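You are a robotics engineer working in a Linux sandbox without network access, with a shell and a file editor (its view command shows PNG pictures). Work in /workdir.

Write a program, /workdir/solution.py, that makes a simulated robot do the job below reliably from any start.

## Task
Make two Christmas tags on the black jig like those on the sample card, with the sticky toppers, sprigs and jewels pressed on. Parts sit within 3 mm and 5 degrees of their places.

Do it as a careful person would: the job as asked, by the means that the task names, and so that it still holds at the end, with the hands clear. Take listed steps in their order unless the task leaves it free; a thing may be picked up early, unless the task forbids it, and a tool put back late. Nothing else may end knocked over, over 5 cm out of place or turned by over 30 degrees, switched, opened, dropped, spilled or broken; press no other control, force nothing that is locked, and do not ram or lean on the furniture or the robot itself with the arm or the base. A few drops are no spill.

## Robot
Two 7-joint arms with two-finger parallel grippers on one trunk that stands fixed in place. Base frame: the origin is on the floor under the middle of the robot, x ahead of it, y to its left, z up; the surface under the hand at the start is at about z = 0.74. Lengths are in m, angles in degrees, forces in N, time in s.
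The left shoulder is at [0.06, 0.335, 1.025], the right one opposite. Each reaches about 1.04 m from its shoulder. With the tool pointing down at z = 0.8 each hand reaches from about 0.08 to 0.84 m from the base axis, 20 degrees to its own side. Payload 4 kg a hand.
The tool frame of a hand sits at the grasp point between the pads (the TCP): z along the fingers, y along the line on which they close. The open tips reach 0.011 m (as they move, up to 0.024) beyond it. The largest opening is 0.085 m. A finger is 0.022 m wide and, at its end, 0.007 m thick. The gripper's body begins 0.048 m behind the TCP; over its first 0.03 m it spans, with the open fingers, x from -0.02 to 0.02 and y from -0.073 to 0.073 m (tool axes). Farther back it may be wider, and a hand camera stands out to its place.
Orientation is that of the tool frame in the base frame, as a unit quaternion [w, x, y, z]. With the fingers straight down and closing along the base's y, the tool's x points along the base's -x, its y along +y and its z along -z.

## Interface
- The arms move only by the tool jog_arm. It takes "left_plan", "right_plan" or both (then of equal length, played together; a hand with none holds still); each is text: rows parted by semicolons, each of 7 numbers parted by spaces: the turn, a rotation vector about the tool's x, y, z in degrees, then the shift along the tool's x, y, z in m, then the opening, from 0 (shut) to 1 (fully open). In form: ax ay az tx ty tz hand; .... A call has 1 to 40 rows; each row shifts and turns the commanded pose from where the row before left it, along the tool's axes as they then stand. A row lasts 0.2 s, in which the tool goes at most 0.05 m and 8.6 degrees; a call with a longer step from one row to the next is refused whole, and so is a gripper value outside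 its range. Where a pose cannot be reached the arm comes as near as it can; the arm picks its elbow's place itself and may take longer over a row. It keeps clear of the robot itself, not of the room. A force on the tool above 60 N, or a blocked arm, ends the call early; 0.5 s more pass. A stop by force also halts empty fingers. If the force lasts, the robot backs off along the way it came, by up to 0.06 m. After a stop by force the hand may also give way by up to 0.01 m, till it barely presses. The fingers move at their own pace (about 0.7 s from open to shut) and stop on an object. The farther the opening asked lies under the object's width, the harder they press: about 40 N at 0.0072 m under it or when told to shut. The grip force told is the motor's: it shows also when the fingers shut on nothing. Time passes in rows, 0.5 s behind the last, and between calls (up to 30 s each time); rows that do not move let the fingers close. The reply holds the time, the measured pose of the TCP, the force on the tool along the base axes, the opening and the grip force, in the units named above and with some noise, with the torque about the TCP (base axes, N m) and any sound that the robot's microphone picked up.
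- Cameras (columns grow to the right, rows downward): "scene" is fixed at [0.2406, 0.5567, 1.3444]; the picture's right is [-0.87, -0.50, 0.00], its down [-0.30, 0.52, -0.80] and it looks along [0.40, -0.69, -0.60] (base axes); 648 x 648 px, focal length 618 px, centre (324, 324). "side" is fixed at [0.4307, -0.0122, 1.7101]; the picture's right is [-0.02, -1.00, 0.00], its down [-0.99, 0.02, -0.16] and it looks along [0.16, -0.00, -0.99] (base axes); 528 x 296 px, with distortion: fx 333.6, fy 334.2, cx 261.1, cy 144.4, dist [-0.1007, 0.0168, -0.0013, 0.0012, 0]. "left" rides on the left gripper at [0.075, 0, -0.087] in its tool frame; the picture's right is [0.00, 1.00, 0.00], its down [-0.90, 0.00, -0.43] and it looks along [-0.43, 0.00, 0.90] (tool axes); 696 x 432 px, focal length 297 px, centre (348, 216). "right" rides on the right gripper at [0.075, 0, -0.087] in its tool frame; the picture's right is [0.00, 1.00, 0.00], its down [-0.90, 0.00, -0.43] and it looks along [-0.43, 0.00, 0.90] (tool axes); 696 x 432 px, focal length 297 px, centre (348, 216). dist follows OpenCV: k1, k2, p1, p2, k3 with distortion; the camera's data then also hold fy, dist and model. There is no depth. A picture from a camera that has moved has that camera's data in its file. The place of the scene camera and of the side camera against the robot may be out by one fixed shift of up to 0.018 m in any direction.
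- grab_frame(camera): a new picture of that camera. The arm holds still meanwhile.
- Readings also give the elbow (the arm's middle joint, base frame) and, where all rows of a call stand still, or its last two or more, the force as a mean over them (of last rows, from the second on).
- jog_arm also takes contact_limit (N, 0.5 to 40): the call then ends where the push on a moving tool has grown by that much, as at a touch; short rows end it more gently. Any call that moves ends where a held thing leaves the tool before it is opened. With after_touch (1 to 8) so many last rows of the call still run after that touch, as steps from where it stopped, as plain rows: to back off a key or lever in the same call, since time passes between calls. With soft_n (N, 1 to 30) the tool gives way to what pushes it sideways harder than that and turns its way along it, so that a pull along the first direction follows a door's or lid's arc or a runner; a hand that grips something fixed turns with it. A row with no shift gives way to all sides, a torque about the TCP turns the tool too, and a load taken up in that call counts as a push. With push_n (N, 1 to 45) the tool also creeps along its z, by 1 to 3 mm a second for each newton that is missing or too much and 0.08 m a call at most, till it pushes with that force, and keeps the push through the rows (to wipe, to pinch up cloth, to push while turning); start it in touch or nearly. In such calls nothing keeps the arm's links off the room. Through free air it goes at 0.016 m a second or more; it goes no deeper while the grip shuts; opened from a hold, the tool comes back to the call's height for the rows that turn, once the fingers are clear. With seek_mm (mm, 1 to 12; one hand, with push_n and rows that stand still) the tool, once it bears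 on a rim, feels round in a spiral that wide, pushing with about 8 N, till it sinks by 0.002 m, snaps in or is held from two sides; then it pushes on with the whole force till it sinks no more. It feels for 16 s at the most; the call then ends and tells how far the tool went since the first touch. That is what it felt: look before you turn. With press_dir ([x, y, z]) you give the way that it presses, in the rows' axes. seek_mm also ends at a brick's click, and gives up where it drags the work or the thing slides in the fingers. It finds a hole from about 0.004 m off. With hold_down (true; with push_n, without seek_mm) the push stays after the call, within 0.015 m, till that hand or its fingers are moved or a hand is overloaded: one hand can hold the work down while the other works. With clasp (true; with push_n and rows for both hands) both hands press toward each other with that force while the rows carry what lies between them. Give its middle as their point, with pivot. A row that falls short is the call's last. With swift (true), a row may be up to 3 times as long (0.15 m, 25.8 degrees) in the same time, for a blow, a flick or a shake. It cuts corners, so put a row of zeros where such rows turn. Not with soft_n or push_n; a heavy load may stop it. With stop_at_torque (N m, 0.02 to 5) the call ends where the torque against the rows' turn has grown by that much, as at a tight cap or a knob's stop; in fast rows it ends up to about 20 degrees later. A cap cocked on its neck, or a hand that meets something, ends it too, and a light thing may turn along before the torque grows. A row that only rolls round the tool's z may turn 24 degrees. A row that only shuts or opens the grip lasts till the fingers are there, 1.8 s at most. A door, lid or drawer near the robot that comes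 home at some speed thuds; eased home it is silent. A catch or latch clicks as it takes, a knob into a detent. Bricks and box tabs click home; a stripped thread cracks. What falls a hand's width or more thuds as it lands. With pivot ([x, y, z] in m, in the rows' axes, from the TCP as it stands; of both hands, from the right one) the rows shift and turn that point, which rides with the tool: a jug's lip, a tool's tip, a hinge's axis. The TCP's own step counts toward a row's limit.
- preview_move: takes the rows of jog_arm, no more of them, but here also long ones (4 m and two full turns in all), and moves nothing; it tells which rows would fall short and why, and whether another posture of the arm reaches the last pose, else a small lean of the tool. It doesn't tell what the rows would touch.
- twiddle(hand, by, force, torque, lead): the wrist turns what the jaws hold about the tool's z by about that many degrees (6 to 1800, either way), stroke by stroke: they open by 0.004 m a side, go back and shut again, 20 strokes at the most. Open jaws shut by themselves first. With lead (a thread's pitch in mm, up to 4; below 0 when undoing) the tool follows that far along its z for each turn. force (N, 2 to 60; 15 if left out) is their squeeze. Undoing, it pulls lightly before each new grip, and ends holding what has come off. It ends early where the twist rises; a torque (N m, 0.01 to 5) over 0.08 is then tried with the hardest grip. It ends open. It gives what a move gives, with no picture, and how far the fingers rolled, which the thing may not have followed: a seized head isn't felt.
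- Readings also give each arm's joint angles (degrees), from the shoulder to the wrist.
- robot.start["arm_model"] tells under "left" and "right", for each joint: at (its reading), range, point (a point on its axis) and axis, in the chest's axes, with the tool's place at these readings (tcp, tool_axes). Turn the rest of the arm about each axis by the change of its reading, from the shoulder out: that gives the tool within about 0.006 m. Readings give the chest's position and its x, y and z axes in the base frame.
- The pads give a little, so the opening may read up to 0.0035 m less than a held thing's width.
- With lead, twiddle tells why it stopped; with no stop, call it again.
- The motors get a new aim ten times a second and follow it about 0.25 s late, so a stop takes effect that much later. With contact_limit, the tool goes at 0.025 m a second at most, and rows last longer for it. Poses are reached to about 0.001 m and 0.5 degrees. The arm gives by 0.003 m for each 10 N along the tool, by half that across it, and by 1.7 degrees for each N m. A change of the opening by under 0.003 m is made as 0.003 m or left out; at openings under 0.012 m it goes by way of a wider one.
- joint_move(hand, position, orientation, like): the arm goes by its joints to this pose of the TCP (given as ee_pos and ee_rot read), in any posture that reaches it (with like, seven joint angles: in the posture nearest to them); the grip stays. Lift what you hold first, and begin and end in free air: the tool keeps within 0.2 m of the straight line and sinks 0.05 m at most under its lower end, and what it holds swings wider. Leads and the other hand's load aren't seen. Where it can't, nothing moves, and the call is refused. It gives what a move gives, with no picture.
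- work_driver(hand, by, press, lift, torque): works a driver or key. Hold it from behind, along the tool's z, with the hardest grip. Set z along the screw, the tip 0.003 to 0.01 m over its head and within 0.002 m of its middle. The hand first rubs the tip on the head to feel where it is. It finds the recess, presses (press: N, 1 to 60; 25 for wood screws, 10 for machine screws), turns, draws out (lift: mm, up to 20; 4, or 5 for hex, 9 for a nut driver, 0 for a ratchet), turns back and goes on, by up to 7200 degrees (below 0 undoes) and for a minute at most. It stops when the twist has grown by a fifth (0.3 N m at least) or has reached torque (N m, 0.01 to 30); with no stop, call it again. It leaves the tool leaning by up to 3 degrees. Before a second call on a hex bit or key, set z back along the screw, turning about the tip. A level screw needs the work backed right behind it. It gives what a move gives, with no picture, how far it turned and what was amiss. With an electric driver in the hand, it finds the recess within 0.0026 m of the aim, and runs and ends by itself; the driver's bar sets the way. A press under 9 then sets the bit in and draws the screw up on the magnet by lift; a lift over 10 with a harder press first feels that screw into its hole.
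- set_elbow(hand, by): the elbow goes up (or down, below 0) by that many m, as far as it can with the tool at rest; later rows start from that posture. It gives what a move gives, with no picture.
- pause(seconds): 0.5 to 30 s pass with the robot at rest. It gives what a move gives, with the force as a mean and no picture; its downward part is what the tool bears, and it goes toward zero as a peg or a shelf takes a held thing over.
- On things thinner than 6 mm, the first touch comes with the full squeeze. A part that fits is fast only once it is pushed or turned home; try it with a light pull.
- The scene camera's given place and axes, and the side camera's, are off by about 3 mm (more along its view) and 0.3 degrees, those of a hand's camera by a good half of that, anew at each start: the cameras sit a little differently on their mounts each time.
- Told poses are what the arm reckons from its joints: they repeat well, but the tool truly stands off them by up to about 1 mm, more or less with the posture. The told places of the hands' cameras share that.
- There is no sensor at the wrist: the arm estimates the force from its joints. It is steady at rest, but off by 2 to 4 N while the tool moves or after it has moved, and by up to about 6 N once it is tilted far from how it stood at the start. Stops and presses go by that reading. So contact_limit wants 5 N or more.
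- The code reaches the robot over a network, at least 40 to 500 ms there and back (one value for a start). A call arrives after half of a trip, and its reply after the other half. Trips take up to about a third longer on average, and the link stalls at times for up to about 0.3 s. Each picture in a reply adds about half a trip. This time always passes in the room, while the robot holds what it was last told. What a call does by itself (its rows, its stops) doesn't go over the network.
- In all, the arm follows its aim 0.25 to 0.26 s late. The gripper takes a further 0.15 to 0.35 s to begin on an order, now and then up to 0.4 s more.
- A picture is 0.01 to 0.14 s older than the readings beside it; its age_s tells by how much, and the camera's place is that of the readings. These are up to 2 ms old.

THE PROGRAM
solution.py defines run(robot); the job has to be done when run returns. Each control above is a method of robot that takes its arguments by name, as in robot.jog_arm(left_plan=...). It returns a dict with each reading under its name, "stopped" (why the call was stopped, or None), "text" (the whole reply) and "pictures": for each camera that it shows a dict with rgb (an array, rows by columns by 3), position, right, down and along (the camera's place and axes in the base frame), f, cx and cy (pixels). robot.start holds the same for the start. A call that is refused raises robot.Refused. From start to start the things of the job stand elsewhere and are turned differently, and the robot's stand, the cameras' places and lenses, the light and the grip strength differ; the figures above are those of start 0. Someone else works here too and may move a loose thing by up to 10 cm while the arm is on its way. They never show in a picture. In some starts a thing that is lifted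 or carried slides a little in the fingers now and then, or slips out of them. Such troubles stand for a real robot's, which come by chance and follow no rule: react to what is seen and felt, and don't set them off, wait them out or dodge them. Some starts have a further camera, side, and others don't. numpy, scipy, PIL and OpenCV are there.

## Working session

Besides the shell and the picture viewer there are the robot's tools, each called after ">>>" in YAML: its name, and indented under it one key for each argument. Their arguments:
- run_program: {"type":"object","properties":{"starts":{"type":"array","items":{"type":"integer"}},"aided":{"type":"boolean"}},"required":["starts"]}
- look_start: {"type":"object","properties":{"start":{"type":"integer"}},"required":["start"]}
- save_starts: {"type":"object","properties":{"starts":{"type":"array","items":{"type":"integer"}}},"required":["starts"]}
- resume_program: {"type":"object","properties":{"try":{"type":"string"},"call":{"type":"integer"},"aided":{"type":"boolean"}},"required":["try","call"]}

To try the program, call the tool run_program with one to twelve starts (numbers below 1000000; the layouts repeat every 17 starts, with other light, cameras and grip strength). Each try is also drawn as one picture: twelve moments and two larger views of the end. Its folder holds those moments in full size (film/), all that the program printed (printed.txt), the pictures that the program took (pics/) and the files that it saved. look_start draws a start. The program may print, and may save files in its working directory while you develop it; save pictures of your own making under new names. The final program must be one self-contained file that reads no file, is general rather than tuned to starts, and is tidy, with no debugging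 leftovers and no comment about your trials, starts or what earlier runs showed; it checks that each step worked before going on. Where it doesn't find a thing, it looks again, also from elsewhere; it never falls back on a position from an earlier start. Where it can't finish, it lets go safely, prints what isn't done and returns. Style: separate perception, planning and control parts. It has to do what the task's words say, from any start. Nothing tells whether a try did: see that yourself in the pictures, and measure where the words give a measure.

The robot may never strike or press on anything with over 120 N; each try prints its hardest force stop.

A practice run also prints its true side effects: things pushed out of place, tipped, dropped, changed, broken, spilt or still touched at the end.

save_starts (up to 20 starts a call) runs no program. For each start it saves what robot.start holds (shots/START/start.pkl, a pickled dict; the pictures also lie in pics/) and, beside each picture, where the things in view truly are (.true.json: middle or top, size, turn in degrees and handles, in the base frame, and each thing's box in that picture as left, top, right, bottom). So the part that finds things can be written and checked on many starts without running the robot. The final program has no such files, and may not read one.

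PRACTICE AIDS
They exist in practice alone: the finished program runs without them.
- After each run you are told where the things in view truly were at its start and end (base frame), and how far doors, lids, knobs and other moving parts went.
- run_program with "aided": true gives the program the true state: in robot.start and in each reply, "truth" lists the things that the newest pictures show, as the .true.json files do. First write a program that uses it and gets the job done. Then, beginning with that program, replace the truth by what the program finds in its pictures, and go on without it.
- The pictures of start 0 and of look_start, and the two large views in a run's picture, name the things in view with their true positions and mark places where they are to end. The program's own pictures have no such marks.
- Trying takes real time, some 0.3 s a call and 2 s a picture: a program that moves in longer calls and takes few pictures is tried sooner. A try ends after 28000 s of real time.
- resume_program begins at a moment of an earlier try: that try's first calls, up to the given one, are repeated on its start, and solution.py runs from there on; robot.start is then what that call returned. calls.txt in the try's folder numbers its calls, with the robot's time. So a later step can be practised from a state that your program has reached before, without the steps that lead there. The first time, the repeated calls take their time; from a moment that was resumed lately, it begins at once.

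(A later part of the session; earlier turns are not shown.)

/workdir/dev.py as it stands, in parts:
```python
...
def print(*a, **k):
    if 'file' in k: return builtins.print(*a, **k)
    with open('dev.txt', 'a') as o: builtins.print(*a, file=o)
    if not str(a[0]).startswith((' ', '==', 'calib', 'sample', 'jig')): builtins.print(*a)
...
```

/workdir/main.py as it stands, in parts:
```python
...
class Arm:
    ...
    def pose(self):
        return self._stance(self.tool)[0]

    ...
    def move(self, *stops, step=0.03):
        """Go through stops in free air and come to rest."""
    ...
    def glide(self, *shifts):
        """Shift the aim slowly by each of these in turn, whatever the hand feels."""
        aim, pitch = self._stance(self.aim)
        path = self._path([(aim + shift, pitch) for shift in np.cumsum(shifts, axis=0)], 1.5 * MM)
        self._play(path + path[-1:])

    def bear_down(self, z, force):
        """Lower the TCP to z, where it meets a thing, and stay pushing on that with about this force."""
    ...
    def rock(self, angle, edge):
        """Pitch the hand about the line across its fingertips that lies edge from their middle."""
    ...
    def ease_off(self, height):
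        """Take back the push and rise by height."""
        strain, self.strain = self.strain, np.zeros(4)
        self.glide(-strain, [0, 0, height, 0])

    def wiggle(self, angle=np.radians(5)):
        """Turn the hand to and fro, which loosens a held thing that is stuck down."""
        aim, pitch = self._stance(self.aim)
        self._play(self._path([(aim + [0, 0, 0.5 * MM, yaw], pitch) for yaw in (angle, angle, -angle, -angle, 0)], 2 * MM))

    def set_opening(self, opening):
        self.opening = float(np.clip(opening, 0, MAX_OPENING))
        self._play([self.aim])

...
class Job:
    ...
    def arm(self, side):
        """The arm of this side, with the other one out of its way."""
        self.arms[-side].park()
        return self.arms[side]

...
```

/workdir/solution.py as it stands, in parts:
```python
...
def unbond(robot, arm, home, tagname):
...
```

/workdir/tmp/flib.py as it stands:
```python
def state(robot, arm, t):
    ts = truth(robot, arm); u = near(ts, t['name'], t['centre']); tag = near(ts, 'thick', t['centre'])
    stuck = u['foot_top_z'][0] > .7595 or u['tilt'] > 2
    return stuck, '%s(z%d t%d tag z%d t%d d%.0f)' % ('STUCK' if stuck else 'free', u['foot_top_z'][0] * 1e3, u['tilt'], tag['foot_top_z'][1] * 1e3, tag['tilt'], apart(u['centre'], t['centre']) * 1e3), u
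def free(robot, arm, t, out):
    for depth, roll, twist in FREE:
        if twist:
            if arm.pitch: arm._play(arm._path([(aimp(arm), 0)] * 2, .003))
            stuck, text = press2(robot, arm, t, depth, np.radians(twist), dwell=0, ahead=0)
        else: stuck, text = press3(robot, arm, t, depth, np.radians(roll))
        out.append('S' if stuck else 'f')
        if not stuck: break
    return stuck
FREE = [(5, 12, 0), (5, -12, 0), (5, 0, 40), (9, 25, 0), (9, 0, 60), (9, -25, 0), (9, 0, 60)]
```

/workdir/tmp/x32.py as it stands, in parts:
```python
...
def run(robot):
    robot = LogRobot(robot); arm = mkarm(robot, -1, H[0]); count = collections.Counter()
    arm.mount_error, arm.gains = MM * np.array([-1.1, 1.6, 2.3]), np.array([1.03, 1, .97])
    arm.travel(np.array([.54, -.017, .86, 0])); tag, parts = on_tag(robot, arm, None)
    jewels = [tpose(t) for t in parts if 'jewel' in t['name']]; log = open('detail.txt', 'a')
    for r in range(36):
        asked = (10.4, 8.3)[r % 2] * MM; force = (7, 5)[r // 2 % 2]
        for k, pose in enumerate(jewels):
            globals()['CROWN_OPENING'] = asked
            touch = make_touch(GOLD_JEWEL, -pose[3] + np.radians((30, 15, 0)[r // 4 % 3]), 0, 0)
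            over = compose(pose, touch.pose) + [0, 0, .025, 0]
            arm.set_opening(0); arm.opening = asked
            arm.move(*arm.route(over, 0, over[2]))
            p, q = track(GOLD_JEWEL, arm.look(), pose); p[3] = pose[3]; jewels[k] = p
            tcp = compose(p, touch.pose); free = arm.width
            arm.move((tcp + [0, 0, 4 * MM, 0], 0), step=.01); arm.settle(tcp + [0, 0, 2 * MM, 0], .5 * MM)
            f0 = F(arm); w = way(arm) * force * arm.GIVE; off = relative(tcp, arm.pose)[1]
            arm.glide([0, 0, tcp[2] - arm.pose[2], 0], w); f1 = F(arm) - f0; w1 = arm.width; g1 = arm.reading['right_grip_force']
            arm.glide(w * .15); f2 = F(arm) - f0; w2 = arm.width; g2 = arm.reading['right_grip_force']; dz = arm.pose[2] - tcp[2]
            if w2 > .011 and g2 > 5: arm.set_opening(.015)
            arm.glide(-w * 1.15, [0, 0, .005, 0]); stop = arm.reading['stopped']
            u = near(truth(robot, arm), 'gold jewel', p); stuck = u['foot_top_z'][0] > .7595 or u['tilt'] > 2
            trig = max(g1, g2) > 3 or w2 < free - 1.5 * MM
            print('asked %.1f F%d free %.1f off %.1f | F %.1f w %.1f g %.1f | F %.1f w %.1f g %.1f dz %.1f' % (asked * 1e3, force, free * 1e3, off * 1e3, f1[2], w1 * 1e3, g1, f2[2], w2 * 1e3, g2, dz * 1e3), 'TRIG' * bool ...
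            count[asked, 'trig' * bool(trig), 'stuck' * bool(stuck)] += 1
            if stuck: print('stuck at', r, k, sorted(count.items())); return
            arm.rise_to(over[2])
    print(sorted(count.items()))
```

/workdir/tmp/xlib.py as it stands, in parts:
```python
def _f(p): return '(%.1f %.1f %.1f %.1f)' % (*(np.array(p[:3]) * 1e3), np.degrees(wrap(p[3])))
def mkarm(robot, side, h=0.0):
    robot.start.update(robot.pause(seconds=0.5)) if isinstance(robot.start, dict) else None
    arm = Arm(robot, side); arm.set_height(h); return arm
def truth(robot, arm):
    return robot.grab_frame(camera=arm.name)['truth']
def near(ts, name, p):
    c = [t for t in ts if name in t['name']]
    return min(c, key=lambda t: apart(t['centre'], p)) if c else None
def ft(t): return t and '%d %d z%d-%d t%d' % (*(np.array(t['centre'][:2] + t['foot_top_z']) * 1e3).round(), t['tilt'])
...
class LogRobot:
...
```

```bash
cd /workdir && ./py - <<'EOF'
import re,collections,numpy as np
rows=collections.defaultdict(list)
for l in open('runs/050_start5/detail.txt'):
    v=[float(x) for x in re.findall(r'-?\d+\.?\d*',l)]
    rows[(v[0],v[1])].append(v[2:])
    if 'TRIG' in l or 'STUCK' in l or 'LEFT' in l: print(l.strip())
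np.set_printoptions(precision=1,suppress=True,linewidth=150)
print('free off F1 w1 g1 F2 w2 g2 dz')
for k,v in rows.items():
    v=np.array(v); print(k,len(v)); print('  min',v.min(0)); print('  mean',v.mean(0)); print('  max',v.max(0))
EOF
```

```text
asked 10.4 F7 free 10.0 off -0.3 | F 7.3 w 11.1 g 1.6 | F 8.3 w 11.6 g 2.2 dz -2.0  STUCK
free off F1 w1 g1 F2 w2 g2 dz
(10.4, 7.0) 3
  min [10.  -0.4  5.2 10.8  0.9  6.6 11.1  1.6 -2. ]
  mean [10.  -0.1  6.5 10.9  1.2  7.3 11.3  1.9 -1.8]
  max [10.   0.3  7.3 11.1  1.6  8.3 11.6  2.2 -1.6]
```

```bash
cd /workdir && tail -5 runs/050_start5/log.txt | cut -c1-200; tail -5 runs/048_start5/log.txt | cut -c1-200
```

```text
35 759.4 right 1 ['contact_limit'] [0.0, -0.6, 0.3] [0.4956, -0.036, 0.7891] F [-0.6, 0.1, -1.8] w 0.01 0.0  []
36 760.4 right 1 ['contact_limit'] [-0.2, 0.3, 0.3] [0.4956, -0.0359, 0.7892] F [-0.6, 0.0, -1.8] w 0.01 0.0  []
37 762.7 right 7 [] [1.4, -0.1, 7.5] [0.496, -0.0352, 0.7851] F [-0.5, -0.3, 5.5] w 0.0111 1.6  []
38 763.8 right 2 [] [0.2, -0.0, 0.8] [0.4959, -0.0353, 0.7847] F [-0.2, 0.8, 6.5] w 0.0116 2.2  []
39 766.6 right 10 [] [-1.6, 0.1, -10.8] [0.4958, -0.0355, 0.791] F [-1.1, 0.3, -3.1] w 0.0116 3.4  []
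144 901.2 right 1 ['contact_limit'] [-0.2, -0.5, -0.6] [0.486, -0.0119, 0.79] F [-0.8, 0.1, -1.7] w 0.01 0.0  []
145 902.2 right 1 ['contact_limit'] [0.6, 0.4, 0.3] [0.485, -0.0123, 0.7898] F [-0.9, -0.3, -1.7] w 0.01 0.1  []
146 904.7 right 6 [] [1.0, -0.1, 5.8] [0.485, -0.0119, 0.7878] F [-0.7, -0.9, 5.8] w 0.0027 4.7  []
147 905.9 right 2 [] [0.2, -0.0, 0.5] [0.485, -0.012, 0.7878] F [-0.7, -0.9, 5.8] w 0.0027 3.7  []
148 907.3 right 8 [] [-1.1, 0.1, -9.1] [0.4848, -0.0121, 0.789] F [-0.4, -0.1, -1.6] w 0.0084 0.1 stopped in row 5 (right hand): the held thing left the tool; the commanded pose is now the []
```

```bash
cd /workdir && sed -e 's/asked = (10.4, 8.3)\[r % 2\] \* MM; force = (7, 5)\[r \/\/ 2 % 2\]/asked = (8.3, 8.3, 10.1)[r % 3] * MM; force = (7, 5)[r % 2] if asked < .01 else 5/' -e 's/if w2 > .011 and g2 > 5: arm.set_opening(.015)/if w2 > .0112: arm.set_opening(.015)/' -e 's/range(36)/range(39)/' tmp/x32.py > tmp/x33.py && grep -n "asked =" tmp/x33.py && cat main.py tmp/xlib.py tmp/blib.py tmp/tlib.py tmp/flib.py tmp/qlib.py tmp/x33.py > solution.py
cat > tmp/stat33.py <<'EOF'
import re,collections,numpy as np,sys
rows=collections.defaultdict(list)
for l in open(sys.argv[1]):
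    v=[float(x) for x in re.findall(r'-?\d+\.?\d*',l)]
    rows[(v[0],v[1])].append(v[2:])
    if 'TRIG' in l or 'STUCK' in l or 'LEFT' in l: print(l.strip())
np.set_printoptions(precision=1,suppress=True,linewidth=150)
print('free off F1 w1 g1 F2 w2 g2 dz')
for k,v in rows.items():
    v=np.array(v); print(k,len(v)); print('  min',v.min(0)); print('  mean',v.mean(0)); print('  max',v.max(0))
EOF
```

```text
9:        asked = (8.3, 8.3, 10.1)[r % 3] * MM; force = (7, 5)[r % 2] if asked < .01 else 5
```

>>> resume_program:
  try: "041_start5"
  call: 438
  aided: true

```text
start 5: the program ran to its end; ended at 1675 s after 749 calls; force stops 0; side effects: none; picture: runs/051_start5/film.png
truly, at the start (base frame, m): thick rainbow tag middle [0.59, 0.241, 0.763], turned -84.0 degrees; white joy topper middle [0.444, 0.192, 0.765], turned -84.0 degrees; fir sprig middle [0.632, 0.173, 0.765], turned -84.0 degrees; berry sprig middle [0.577, 0.166, 0.765], turned -84.0 degrees; silver jewel middle [0.523, 0.16, 0.765], turned -84.0 degrees; thick burgundy tag middle [0.613, -0.202, 0.763], turned -85.0 degrees; gold joy topper middle [0.461, -0.182, 0.765], turned -85.0 degrees; gold jewel middle [0.641, -0.126, 0.765], turned -85.0 degrees; gold jewel middle [0.586, -0.131, 0.765], turned -85.0 degrees; gold jewel middle [0.532, -0.136, 0.765], turned -85.0 degrees; letter s block middle [0.495, -0.29, 0.752], turned -85.0 degrees; burgundy trimmings board middle [0.545, -0.175, 0.751], turned -85.0 degrees; letter x block middle [0.575, -0.29, 0.752], turned -93.0 degrees; letter r block middle [0.495, -0.355, 0.752], turned -88.0 degrees; red wedge middle [0.575, -0.355, 0.75], turned -90.0 degrees; letter e block middle [0.655, -0.29,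 0.752], turned -95.0 degrees
truly, at the end (base frame, m): thick rainbow tag middle [0.524, 0.069, 0.757], turned -90.0 degrees; white joy topper middle [0.521, 0.069, 0.761], turned -90.0 degrees; fir sprig middle [0.555, 0.072, 0.761], turned -82.0 degrees; berry sprig middle [0.484, 0.077, 0.761], turned -90.0 degrees; silver jewel middle [0.493, 0.05, 0.761], turned 55.0 degrees; thick burgundy tag middle [0.524, -0.019, 0.76], turned -90.0 degrees; gold joy topper middle [0.52, -0.019, 0.764], turned -91.0 degrees; gold jewel middle [0.485, -0.012, 0.766], turned -90.0 degrees; gold jewel middle [0.496, -0.036, 0.766], turned -89.0 degrees; burgundy trimmings board middle [0.545, -0.174, 0.751], turned -85.0 degrees; sample card middle [0.685, 0.025, 0.745], turned -90.0 degrees; rainbow trimmings board middle [0.528, 0.201, 0.751], turned -84.0 degrees; letter s block middle [0.495, -0.29, 0.752], turned -85.0 degrees; red album page middle [0.509, 0.38, 0.757], turned -90.0 degrees; gold album cover middle [0.595, 0.38, 0.757], turned -90.0 degrees; letter e block middle [0.655, -0.29, 0.752], turned -95.0 degrees
stuck at 21 2 [((0.0083, '', ''), 44), ((0.0083, '', 'stuck'), 1), ((0.0101, '', ''), 21)]
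```

```bash
cd /workdir && ./py tmp/stat33.py runs/051_start5/detail.txt
```

```text
asked 8.3 F5 free 8.1 off 0.4 | F 5.4 w 8.4 g 0.4 | F 5.4 w 8.4 g 0.9 dz -1.0  STUCK
free off F1 w1 g1 F2 w2 g2 dz
(8.3, 7.0) 21
  min [ 8.1 -1.1  4.5  8.1  0.   4.9  8.1  0.  -1.7]
  mean [ 8.1 -0.1  6.8  8.4  0.4  7.9  8.5  0.6 -1.2]
  max [ 8.1  0.6  9.3  9.2  1.4  9.9  9.2  2.2 -0.7]
(8.3, 5.0) 24
  min [ 8.1 -0.7  2.4  7.6  0.   3.   7.6  0.  -1.4]
  mean [ 8.1  0.   4.2  8.3  0.5  4.8  8.5  0.6 -1. ]
  max [ 8.1  0.6  5.9  8.9  1.2  7.8  8.9  1.4 -0.5]
(10.1, 5.0) 21
  min [10.  -0.7  2.2 10.   0.2  2.1 10.   0.1 -1.8]
  mean [10.   0.1  4.  10.5  0.7  4.4 10.5  0.7 -1.3]
  max [10.   1.   7.5 10.8  1.   7.2 10.8  1.3 -0. ]
```

```bash
cd /workdir && awk '($1>=381 && $1<=386) || ($1>=396 && $1<=402) || ($1>=410 && $1<=415) || ($1>=425 && $1<=431)' runs/041_start5/log.txt | cut -c1-120; for r in 042 043 044; do echo == $r; cut -c1-300 runs/${r}_start5/printed.txt | head -14; done
```

```text
382 640.3 right 5 - [-0.2, -0.2, 31.0] [0.495, -0.0345, 0.7928] F [0.9, 1.5, -0.8] w 0.0089 0.1 
383 641.5 right 2 G [-0.3, -1.4, 3.2] [0.4961, -0.0359, 0.7896] F [0.6, 2.2, -1.4] w 0.0089 0.1 
384 643.7 right 7 - [1.4, -0.1, 7.0] [0.4959, -0.0357, 0.7859] F [-0.4, 1.1, 4.6] w 0.0097 1.2 
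386 646.5 right 8 - [-1.4, 0.1, -9.5] [0.4965, -0.0359, 0.7919] F [-0.8, 0.3, -2.0] w 0.0089 0.0 
396 657.4 right 2 G [0.2, -0.5, 3.2] [0.5576, -0.0018, 0.7895] F [-2.3, 1.5, -0.3] w 0.0081 0.0 
397 658.3 right 1 G [0.5, -0.5, -0.1] [0.5567, -0.0034, 0.7899] F [-1.2, 1.8, -0.4] w 0.0081 0.0 
398 659.2 right 1 G [-0.6, 0.2, 0.2] [0.5576, -0.002, 0.7897] F [-0.2, 1.9, -0.7] w 0.0081 0.1 
399 660.2 right 1 G [0.5, -0.4, 0.1] [0.5571, -0.003, 0.7896] F [1.0, 2.0, -0.3] w 0.0081 0.1 
400 662.3 right 7 - [1.4, -0.1, 7.0] [0.5568, -0.003, 0.7862] F [2.3, 1.7, 5.4] w 0.0092 1.6 
402 665.0 right 8 - [-1.4, 0.1, -9.5] [0.5577, -0.0033, 0.7922] F [0.1, 0.8, -0.6] w 0.0081 0.1 
411 674.8 right 5 - [-0.1, -0.3, 31.0] [0.485, -0.0113, 0.7922] F [0.2, 0.2, -1.0] w 0.0084 0.1 
412 676.0 right 2 G [0.4, -0.6, 2.6] [0.4846, -0.0123, 0.79] F [-1.0, 0.3, -0.4] w 0.0084 0.1 
413 678.1 right 7 - [1.4, -0.2, 7.4] [0.4849, -0.0121, 0.7863] F [-0.2, 0.4, 7.3] w 0.0097 1.2 
415 680.8 right 8 - [-1.4, 0.2, -9.5] [0.4848, -0.0119, 0.7921] F [0.3, 2.4, -0.7] w 0.0084 0.1 
426 696.5 right 5 - [1.6, -0.4, 31.0] [0.5194, -0.0176, 0.7924] F [0.2, 1.8, -1.6] w 0.0 17.4 
427 697.6 right 2 G [0.1, -0.4, 2.9] [0.5192, -0.0173, 0.7902] F [1.5, 0.9, -1.4] w 0.0 17.6 
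428 698.6 right 1 G [-0.1, -0.5, 0.5] [0.5191, -0.0178, 0.7894] F [0.8, 0.9, -1.2] w 0.0 17.8 
429 700.7 right 7 - [1.1, -0.8, 6.9] [0.5195, -0.0182, 0.7868] F [1.0, 0.2, 5.0] w 0.0 13.7 
431 703.5 right 8 - [-1.1, 0.8, -9.5] [0.5196, -0.0182, 0.7917] F [1.5, 1.6, -2.6] w 0.0 17.8 
== 042
False gold jo@4[part z761 tag z756-758 t0]
    d2 F0.9 dz-0.7 free( True gold jo@3[part z761 tag z759-761 t0]
True gold je@40[part z760 tag z758-760 t0]
False gold je@32[part z761 tag z756-758 t0]
    d2 F3.3 dz-0.4 free( False gold je@35[part z760 tag z756-758 t0]
    d3 F5.8 dz-0.6 free( True gold je@35[part z760 tag z758-761 t0]
False gold je@33[part z760 tag z756-758 t0]
    d2 F4.3 dz-0.4 free( False gold je@33[part z761 tag z756-758 t0]
    d3 F2.1 dz-0.5 free( False gold je@33[part z761 tag z756-758 t0]
    d4 F5.8 dz-0.4 free( False gold je@33[part z761 tag z756-758 t0]
    d5 F6.0 dz-0.5 free( False gold je@33[part z761 tag z756-758 t0]
    d6 F8.2 dz-0.4 free( False gold je@34[part z760 tag z756-758 t0]
    d7 F12.5 dz-0.7 free( False gold je@34[part z760 tag z756-758 t0]
    d8 F15.1 dz-0.7 free( True gold je@33[part z760 tag z758-761 t0]
== 043
gold jo@4 d4 F5.6 dz-1.0 free(
gold je@34 d4 F3.6 dz-0.8 free(
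KEPT 4 of 4 lost []
== 044
KEPT 3 of 4 lost ['gold jo@4']
```

```bash
cd /workdir && for d in runs/0[12]*/ runs/03[0-4]*/; do if grep -q "unbond(robot, arm" $d/solution.py 2>/dev/null && [ $(grep -c "unbond(robot, arm" $d/solution.py) -gt 1 ]; then echo "== $d"; cut -c1-220 $d/printed.txt | head -14; fi; done 2>/dev/null | head -90
```

```text
== runs/026_start1/
depth 0 dwell 10 back 0.5 F [ 0. -0.  0.] clear 1.3 1.3 BOND 0.1
depth 1.5 dwell 10 back 0.5 F [-0.9 -0.4  3.6] clear 1.8 1.6 BOND 12.7
depth 2.5 dwell 10 back 0.5 F [ 0.  -0.7  3.5] clear 1.8 1.5 BOND 6.7
depth 4 dwell 10 back 0.5 F [-0.4 -1.   4.4] clear 1.8 1.6 BOND 0.0
depth 6 dwell 10 back 0.5 F [-3.1 -2.3  8.9] clear 0.9 1.6 BOND 0.0
depth 9 dwell 10 back 0.5 F [-2.8 -2.  12.4] clear 2.2 2.2 BOND 0.0
depth 0 dwell 1 back 3 F [-0. -0.  0.] clear 0.3 0.3 BOND 0.0
depth 1.5 dwell 1 back 3 F [0.4 0.1 2.3] clear 1.7 1.6 BOND 1.5
depth 2.5 dwell 1 back 3 F [-0.3  0.   2.5] clear 1.3 1.5 BOND 0.1
depth 4 dwell 1 back 3 F [-1.6 -1.1  4.2] clear 1.7 1.4 BOND 3.8
depth 6 dwell 1 back 3 F [-1.8 -0.5  8.3] clear 1.4 1.3 BOND 1.4
depth 9 dwell 1 back 3 F [-3.9 -2.4 13.7] clear 1.1 1.0 BOND 0.8
depth 0 dwell 10 back 3 F [-0. -0.  0.] clear 1.0 1.0 -
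depth 1.5 dwell 10 back 3 F [1.3 0.4 2.5] clear 2.1 2.0 -
== runs/027_start1/
('rows', 4) F [ 0.5 -1.4  5.4] clear 1.7 1.7 BOND 10.2
('rows', 9) F [-3.  -2.9 11.5] clear 2.1 2.0 BOND 9.2
('limit', 13) F [-0.8 -0.5  0.8] clear 1.6 1.5 BOND 0.0
('limit', 6) F [0.  0.  0.4] clear 1.4 1.5 BOND 7.7
('rows', 4) F [-0.8 -0.5  5.5] clear 1.7 1.7 BOND 12.7
('rows', 9) F [-3.1 -3.3 12.5] clear 1.4 1.3 BOND 0.0
('limit', 13) F [-0.1 -0.3  0.4] clear 2.1 2.0 BOND 0.0
('limit', 6) F [ 0.1  0.3 -0.1] clear 1.6 1.6 BOND 2.3
('rows', 4) F [-2.3 -1.4  6.3] clear 2.0 2.0 BOND 6.3
('rows', 9) F [-2.4 -3.1 12.7] clear 1.3 1.2 BOND 0.0
('limit', 13) F [-0.7  0.1  0.3] clear 1.9 1.8 -
('limit', 6) F [-0.1  0.4  0.3] clear 1.9 1.9 BOND 1.3
('rows', 4) F [-0.8 -0.6  5.6] clear 1.6 1.6 BOND 1.7
('rows', 9) F [-3.6 -2.3 12.9] clear 1.5 1.6 BOND 0.6
== runs/028_start1/
(9, 0.25) F [-1.4 -1.  12.1] [0.2 0.1 0.2] moved [-0.1  0.2 -0.2] shear [-9.0, -9.0, -9.0, -9.0, -9.0]
(9, 0.4) F [ 1.7  1.3 10.8] [0.8 0.8 0.5] moved [-0.3 -0.  -0.2] shear [-9.0, -9.0, -9.0, -9.0, 0.0]
(6, 0.25) F [0.2 0.1 8.1] [0.2 0.3 0.2] moved [-0.   0.1 -0.1] shear [-9.0, -9.0, -9.0, -9.0, 8.4]
(4, 0.25) F [-0.6 -0.4  5.7] [0.1 0.1 0.1] moved [ 0.   0.1 -0. ] shear [-9.0, -9.0, -9.0, 0.0, 7.2]
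```

```bash
cd /workdir; tail -2 runs/048_start5/calls.txt; tail -2 runs/051_start5/calls.txt; cat > tmp/x34.py <<'EOF'
H = (0.0001, 0.0004)
def run(robot):
    robot = LogRobot(robot); arm = mkarm(robot, -1, H[0]); arm.opening = .0083
    def show(what):
        ts = truth(robot, arm); u = near(ts, 'gold jewel', arm.pose); tag = near(ts, 'thick', arm.pose)
        print(what, _f(arm.pose), 'w %.1f g %.1f' % (arm.width * 1e3, arm.reading['right_grip_force']), 'jewel', ft(u), 'tag', ft(tag), (arm.reading['stopped'] or '')[:50])
    show('start')
    arm.glide([0, 0, .7905 - arm.pose[2], 0]); show('level')
    arm.wiggle(np.radians(8)); show('wiggled')
    arm.glide([0, 0, .003, 0]); show('up3')
    arm.set_opening(0); show('shut')
    arm.set_opening(.01); show('open')
    arm.glide([0, 0, .005, 0]); show('up5')
EOF
cat main.py tmp/xlib.py tmp/blib.py tmp/tlib.py tmp/flib.py tmp/qlib.py tmp/x34.py > solution.py
```

```text
586 907.3 s jog_arm
587 907.6 s grab_frame
1186 1674.7 s jog_arm
1187 1675.0 s grab_frame
```

>>> resume_program:
  try: "051_start5"
  call: 1187
  aided: true

```text
start 5: the program ran to its end; ended at 1689 s after 14 calls; force stops 0; side effects: joy stone c is still touched; picture: runs/052_start5/film.png
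truly, at the start (base frame, m): thick rainbow tag middle [0.59, 0.241, 0.763], turned -84.0 degrees; white joy topper middle [0.444, 0.192, 0.765], turned -84.0 degrees; fir sprig middle [0.632, 0.173, 0.765], turned -84.0 degrees; berry sprig middle [0.577, 0.166, 0.765], turned -84.0 degrees; silver jewel middle [0.523, 0.16, 0.765], turned -84.0 degrees; thick burgundy tag middle [0.613, -0.202, 0.763], turned -85.0 degrees; gold joy topper middle [0.461, -0.182, 0.765], turned -85.0 degrees; gold jewel middle [0.641, -0.126, 0.765], turned -85.0 degrees; gold jewel middle [0.586, -0.131, 0.765], turned -85.0 degrees; gold jewel middle [0.532, -0.136, 0.765], turned -85.0 degrees; letter s block middle [0.495, -0.29, 0.752], turned -85.0 degrees; burgundy trimmings board middle [0.545, -0.175, 0.751], turned -85.0 degrees; letter x block middle [0.575, -0.29, 0.752], turned -93.0 degrees; letter r block middle [0.495, -0.355, 0.752], turned -88.0 degrees; red wedge middle [0.575, -0.355, 0.75], turned -90.0 degrees; letter e block middle [0.655, -0.29, 0.752], turned -95.0 degrees
truly, at the end (base frame, m): thick rainbow tag middle [0.524, 0.069, 0.757], turned -90.0 degrees; white joy topper middle [0.521, 0.069, 0.761], turned -90.0 degrees; fir sprig middle [0.555, 0.072, 0.761], turned -82.0 degrees; berry sprig middle [0.484, 0.077, 0.761], turned -90.0 degrees; silver jewel middle [0.493, 0.05, 0.761], turned 55.0 degrees; thick burgundy tag middle [0.524, -0.018, 0.757], turned -90.0 degrees; gold joy topper middle [0.52, -0.018, 0.76], turned -91.0 degrees; gold jewel middle [0.485, -0.012, 0.761], turned -90.0 degrees; gold jewel middle [0.495, -0.038, 0.771], turned -85.0 degrees; burgundy trimmings board middle [0.545, -0.174, 0.751], turned -85.0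 degrees; sample card middle [0.685, 0.025, 0.745], turned -90.0 degrees; rainbow trimmings board middle [0.528, 0.201, 0.751], turned -84.0 degrees; letter s block middle [0.495, -0.29, 0.752], turned -85.0 degrees; red album page middle [0.509, 0.38, 0.757], turned -90.0 degrees; gold album cover middle [0.595, 0.38, 0.757], turned -90.0 degrees; letter e block middle [0.655, -0.29, 0.752], turned -95.0 degrees
start (495.5 -36.1 792.4 0.0) w 8.1 g 0.1 jewel 496 -36 z763-770 t3 tag 524 -19 z755-765 t4 
level (495.8 -36.0 791.4 0.0) w 8.1 g 0.1 jewel 496 -36 z762-769 t3 tag 524 -19 z755-763 t3 
wiggled (496.3 -36.0 791.6 0.3) w 8.1 g 0.1 jewel 495 -37 z758-770 t25 tag 524 -18 z756-758 t0 
up3 (495.5 -36.1 794.1 0.2) w 8.1 g 0.0 jewel 496 -37 z761-772 t24 tag 524 -18 z756-758 t0 
shut (495.5 -36.1 794.1 0.2) w 0.0 g 14.3 jewel 495 -34 z758-772 t45 tag 524 -18 z756-758 t0 
open (495.5 -36.1 794.1 0.2) w 10.0 g 0.0 jewel 496 -38 z760-772 t24 tag 524 -18 z756-758 t0 
up5 (495.5 -36.3 799.0 0.2) w 10.0 g 0.1 jewel 496 -39 z765-778 t25 tag 524 -18 z756-758 t0
```

```bash
cd /workdir && ls runs/052_start5/pics | tail -16; ./py - <<'EOF'
import glob,cv2,numpy as np
fs=sorted(glob.glob('runs/052_start5/pics/*_right.png'), key=lambda f:int(f.split('/')[-1].split('_')[0]))[-7:]
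ims=[cv2.resize(cv2.imread(f)[130:230,298:398],None,fx=3,fy=3,interpolation=cv2.INTER_CUBIC) for f in fs]
ims.append(np.zeros_like(ims[0]))
cv2.imwrite('tmp/o.png',np.vstack([np.hstack(ims[:4]),np.hstack(ims[4:])]))
EOF
```

```text
1253_right.json
1253_right.png
1255_right.json
1255_right.png
1257_right.json
1257_right.png
1259_right.json
1259_right.png
1261_right.json
1261_right.png
1263_right.json
1263_right.png
1265_right.json
1265_right.png
1267_right.json
1267_right.png
```

View /workdir/tmp/o.png

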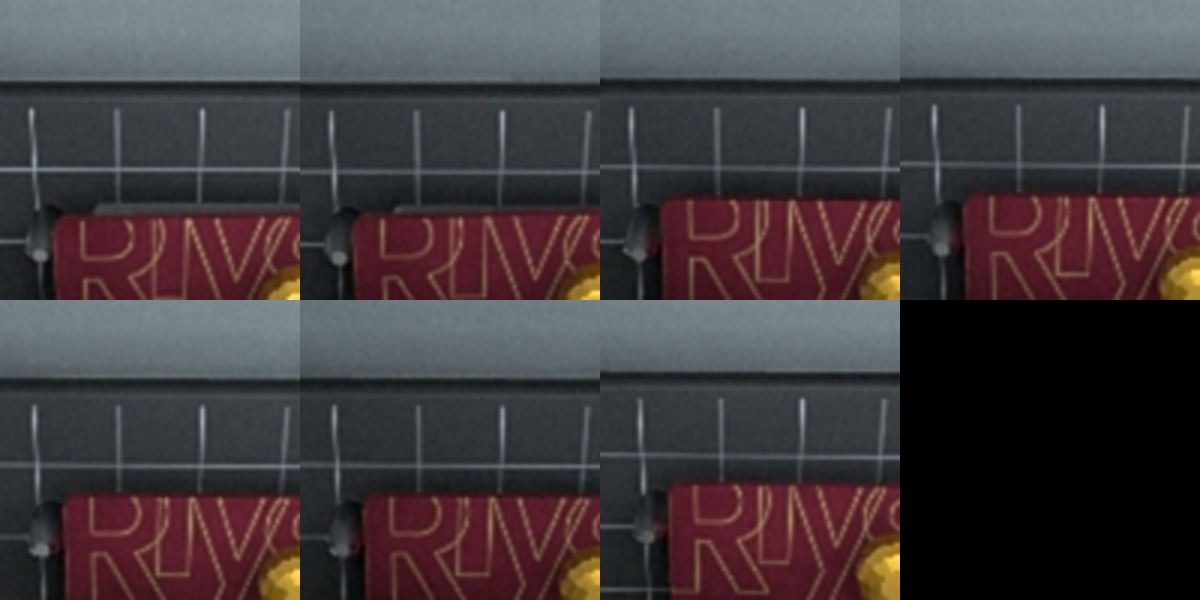

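```bash
cd /workdir && ./py - <<'EOF'
import glob,cv2,numpy as np
fs=sorted(glob.glob('runs/052_start5/pics/*_right.png'), key=lambda f:int(f.split('/')[-1].split('_')[0]))[-7:]
ims=[cv2.resize(cv2.imread(f)[225:295,313:383],None,fx=4,fy=4,interpolation=cv2.INTER_CUBIC) for f in fs]
ims.append(np.zeros_like(ims[0]))
cv2.imwrite('tmp/o.png',np.vstack([np.hstack(ims[:4]),np.hstack(ims[4:])]))
EOF
```

```text
(no output)
```

View /workdir/tmp/o.png

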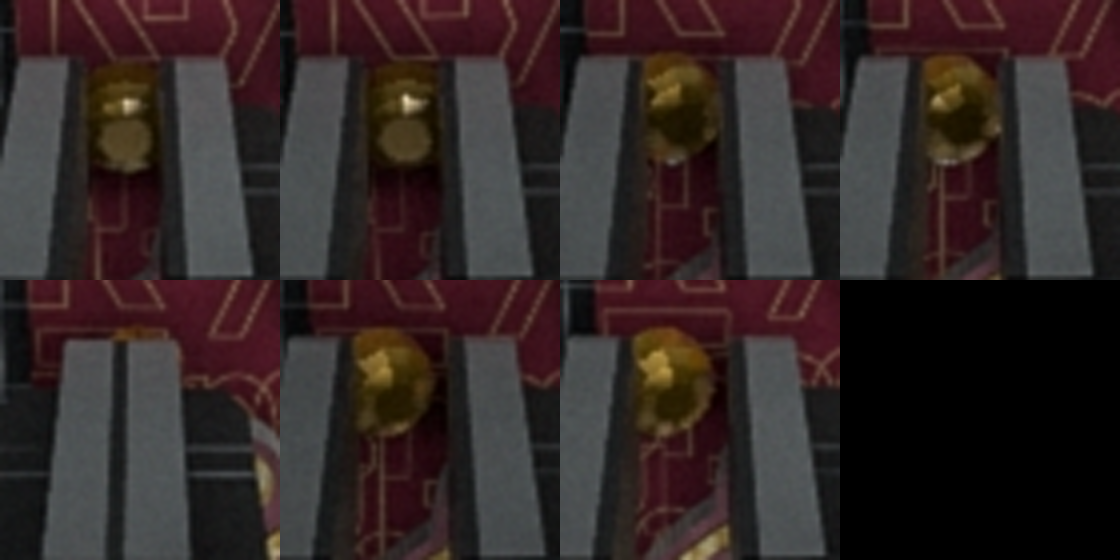

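```bash
cd /workdir && cat > tmp/x35.py <<'EOF'
H = (0.0001, 0.0004)
def run(robot):
    robot = LogRobot(robot); arm = mkarm(robot, -1, H[0]); arm.opening = .0083
    def show(what):
        ts = truth(robot, arm); u = near(ts, 'gold jewel', arm.pose); tag = near(ts, 'thick', arm.pose)
        print(what, _f(arm.pose), 'w %.1f g %.1f' % (arm.width * 1e3, arm.reading['right_grip_force']), 'jewel', ft(u), 'tag', ft(tag), (arm.reading['stopped'] or '')[:50])
        return u['foot_top_z'][0] < .7595 and u['tilt'] < 3
    home = arm.pose; home[2] = .758 + .0065 + .024
    arm.glide([0, 0, .7895 - arm.pose[2], 0]); show('level')
    arm.set_opening(0); show('shut')
    for roll in (15, -15, 24, -24, 15, -15):
        arm.move((home + [0, 0, .003, 0], 0)); arm.bear_down(home[2], 7); arm.rock(np.radians(roll), .003); arm.ease_off(.0045)
        if show('rock %d' % roll): break
EOF
cat main.py tmp/xlib.py tmp/blib.py tmp/tlib.py tmp/flib.py tmp/qlib.py tmp/x35.py > solution.py
```

```text
(no output)
```

>>> resume_program:
  try: "051_start5"
  call: 1187
  aided: true

```text
start 5: the program ran to its end; ended at 1688 s after 10 calls; force stops 0; side effects: none; picture: runs/053_start5/film.png
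truly, at the start (base frame, m): thick rainbow tag middle [0.59, 0.241, 0.763], turned -84.0 degrees; white joy topper middle [0.444, 0.192, 0.765], turned -84.0 degrees; fir sprig middle [0.632, 0.173, 0.765], turned -84.0 degrees; berry sprig middle [0.577, 0.166, 0.765], turned -84.0 degrees; silver jewel middle [0.523, 0.16, 0.765], turned -84.0 degrees; thick burgundy tag middle [0.613, -0.202, 0.763], turned -85.0 degrees; gold joy topper middle [0.461, -0.182, 0.765], turned -85.0 degrees; gold jewel middle [0.641, -0.126, 0.765], turned -85.0 degrees; gold jewel middle [0.586, -0.131, 0.765], turned -85.0 degrees; gold jewel middle [0.532, -0.136, 0.765], turned -85.0 degrees; letter s block middle [0.495, -0.29, 0.752], turned -85.0 degrees; burgundy trimmings board middle [0.545, -0.175, 0.751], turned -85.0 degrees; letter x block middle [0.575, -0.29, 0.752], turned -93.0 degrees; letter r block middle [0.495, -0.355, 0.752], turned -88.0 degrees; red wedge middle [0.575, -0.355, 0.75], turned -90.0 degrees; letter e block middle [0.655, -0.29, 0.752], turned -95.0 degrees
truly, at the end (base frame, m): thick rainbow tag middle [0.524, 0.069, 0.757], turned -90.0 degrees; white joy topper middle [0.521, 0.069, 0.761], turned -90.0 degrees; fir sprig middle [0.555, 0.072, 0.761], turned -82.0 degrees; berry sprig middle [0.484, 0.077, 0.761], turned -90.0 degrees; silver jewel middle [0.493, 0.05, 0.761], turned 55.0 degrees; thick burgundy tag middle [0.524, -0.019, 0.757], turned -90.0 degrees; gold joy topper middle [0.52, -0.019, 0.76], turned -91.0 degrees; gold jewel middle [0.485, -0.012, 0.761], turned -90.0 degrees; gold jewel middle [0.555, -0.004, 0.761], turned -89.0 degrees; gold jewel middle [0.496, -0.033, 0.761], turned -81.0 degrees; burgundy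 trimmings board middle [0.545, -0.174, 0.751], turned -85.0 degrees; sample card middle [0.685, 0.025, 0.745], turned -90.0 degrees; rainbow trimmings board middle [0.528, 0.201, 0.751], turned -84.0 degrees; red album page middle [0.509, 0.38, 0.757], turned -90.0 degrees; letter x block middle [0.575, -0.29, 0.752], turned -93.0 degrees; gold album cover middle [0.595, 0.38, 0.757], turned -90.0 degrees
level (495.6 -35.8 789.8 0.0) w 8.1 g 0.1 jewel 496 -36 z760-767 t2 tag 524 -19 z756-761 t2 
shut (495.6 -35.8 789.9 0.0) w 0.0 g 19.1 jewel 496 -33 z758-764 t0 tag 524 -19 z756-758 t0 
rock 15 (489.2 -36.3 792.2 0.3) w 0.0 g 19.6 jewel 496 -33 z758-764 t0 tag 524 -19 z756-758 t0
```

```bash
cd /workdir && ls runs | tail -4 && ls -la src && cp -r src tmp/src_v5 && cut -c1-200 runs/053_start5/log.txt
```

```text
050_start5
051_start5
052_start5
053_start5
total 92
drwxr-xr-x 2 agent agent  4096 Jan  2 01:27 .
drwxr-xr-x 8 agent agent  4096 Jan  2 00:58 ..
-rw-r--r-- 1 agent agent  3484 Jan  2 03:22 a_head.py
-rw-r--r-- 1 agent agent  6440 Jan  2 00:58 b_perception.py
-rw-r--r-- 1 agent agent 23721 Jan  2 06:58 c_models.py
-rw-r--r-- 1 agent agent 10297 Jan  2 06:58 d_planning.py
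-rw-r--r-- 1 agent agent 10926 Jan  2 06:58 e_control.py
-rw-r--r-- 1 agent agent 22860 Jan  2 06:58 f_job.py
2 1677.7 right 3 [] [0.0, 0.0, 2.7] [0.4956, -0.0358, 0.7899] F [-3.0, -0.5, -0.3] w 0.0081 0.1  []
4 1679.4 right 1 [] [0.0, 0.0, 0.0] [0.4956, -0.0358, 0.79] F [-3.1, -0.5, -0.3] w 0.0 19.1  []
6 1680.9 right 2 [] [0.0, 0.0, -2.0] [0.4957, -0.0359, 0.792] F [-2.6, -0.1, -0.7] w 0.0 19.2  []
7 1683.3 right 8 [] [1.2, -0.8, 8.4] [0.4955, -0.0361, 0.788] F [-1.8, 0.6, 5.2] w 0.0 18.8  []
8 1685.0 right 5 [] [6.3, 0.0, -0.6] [0.4892, -0.0362, 0.7875] F [0.2, 0.0, 6.8] w 0.0 19.5  []
9 1687.3 right 8 [] [-3.6, 0.8, -8.9] [0.4892, -0.0363, 0.7923] F [-0.1, 0.4, -0.5] w 0.0 19.6  []
```

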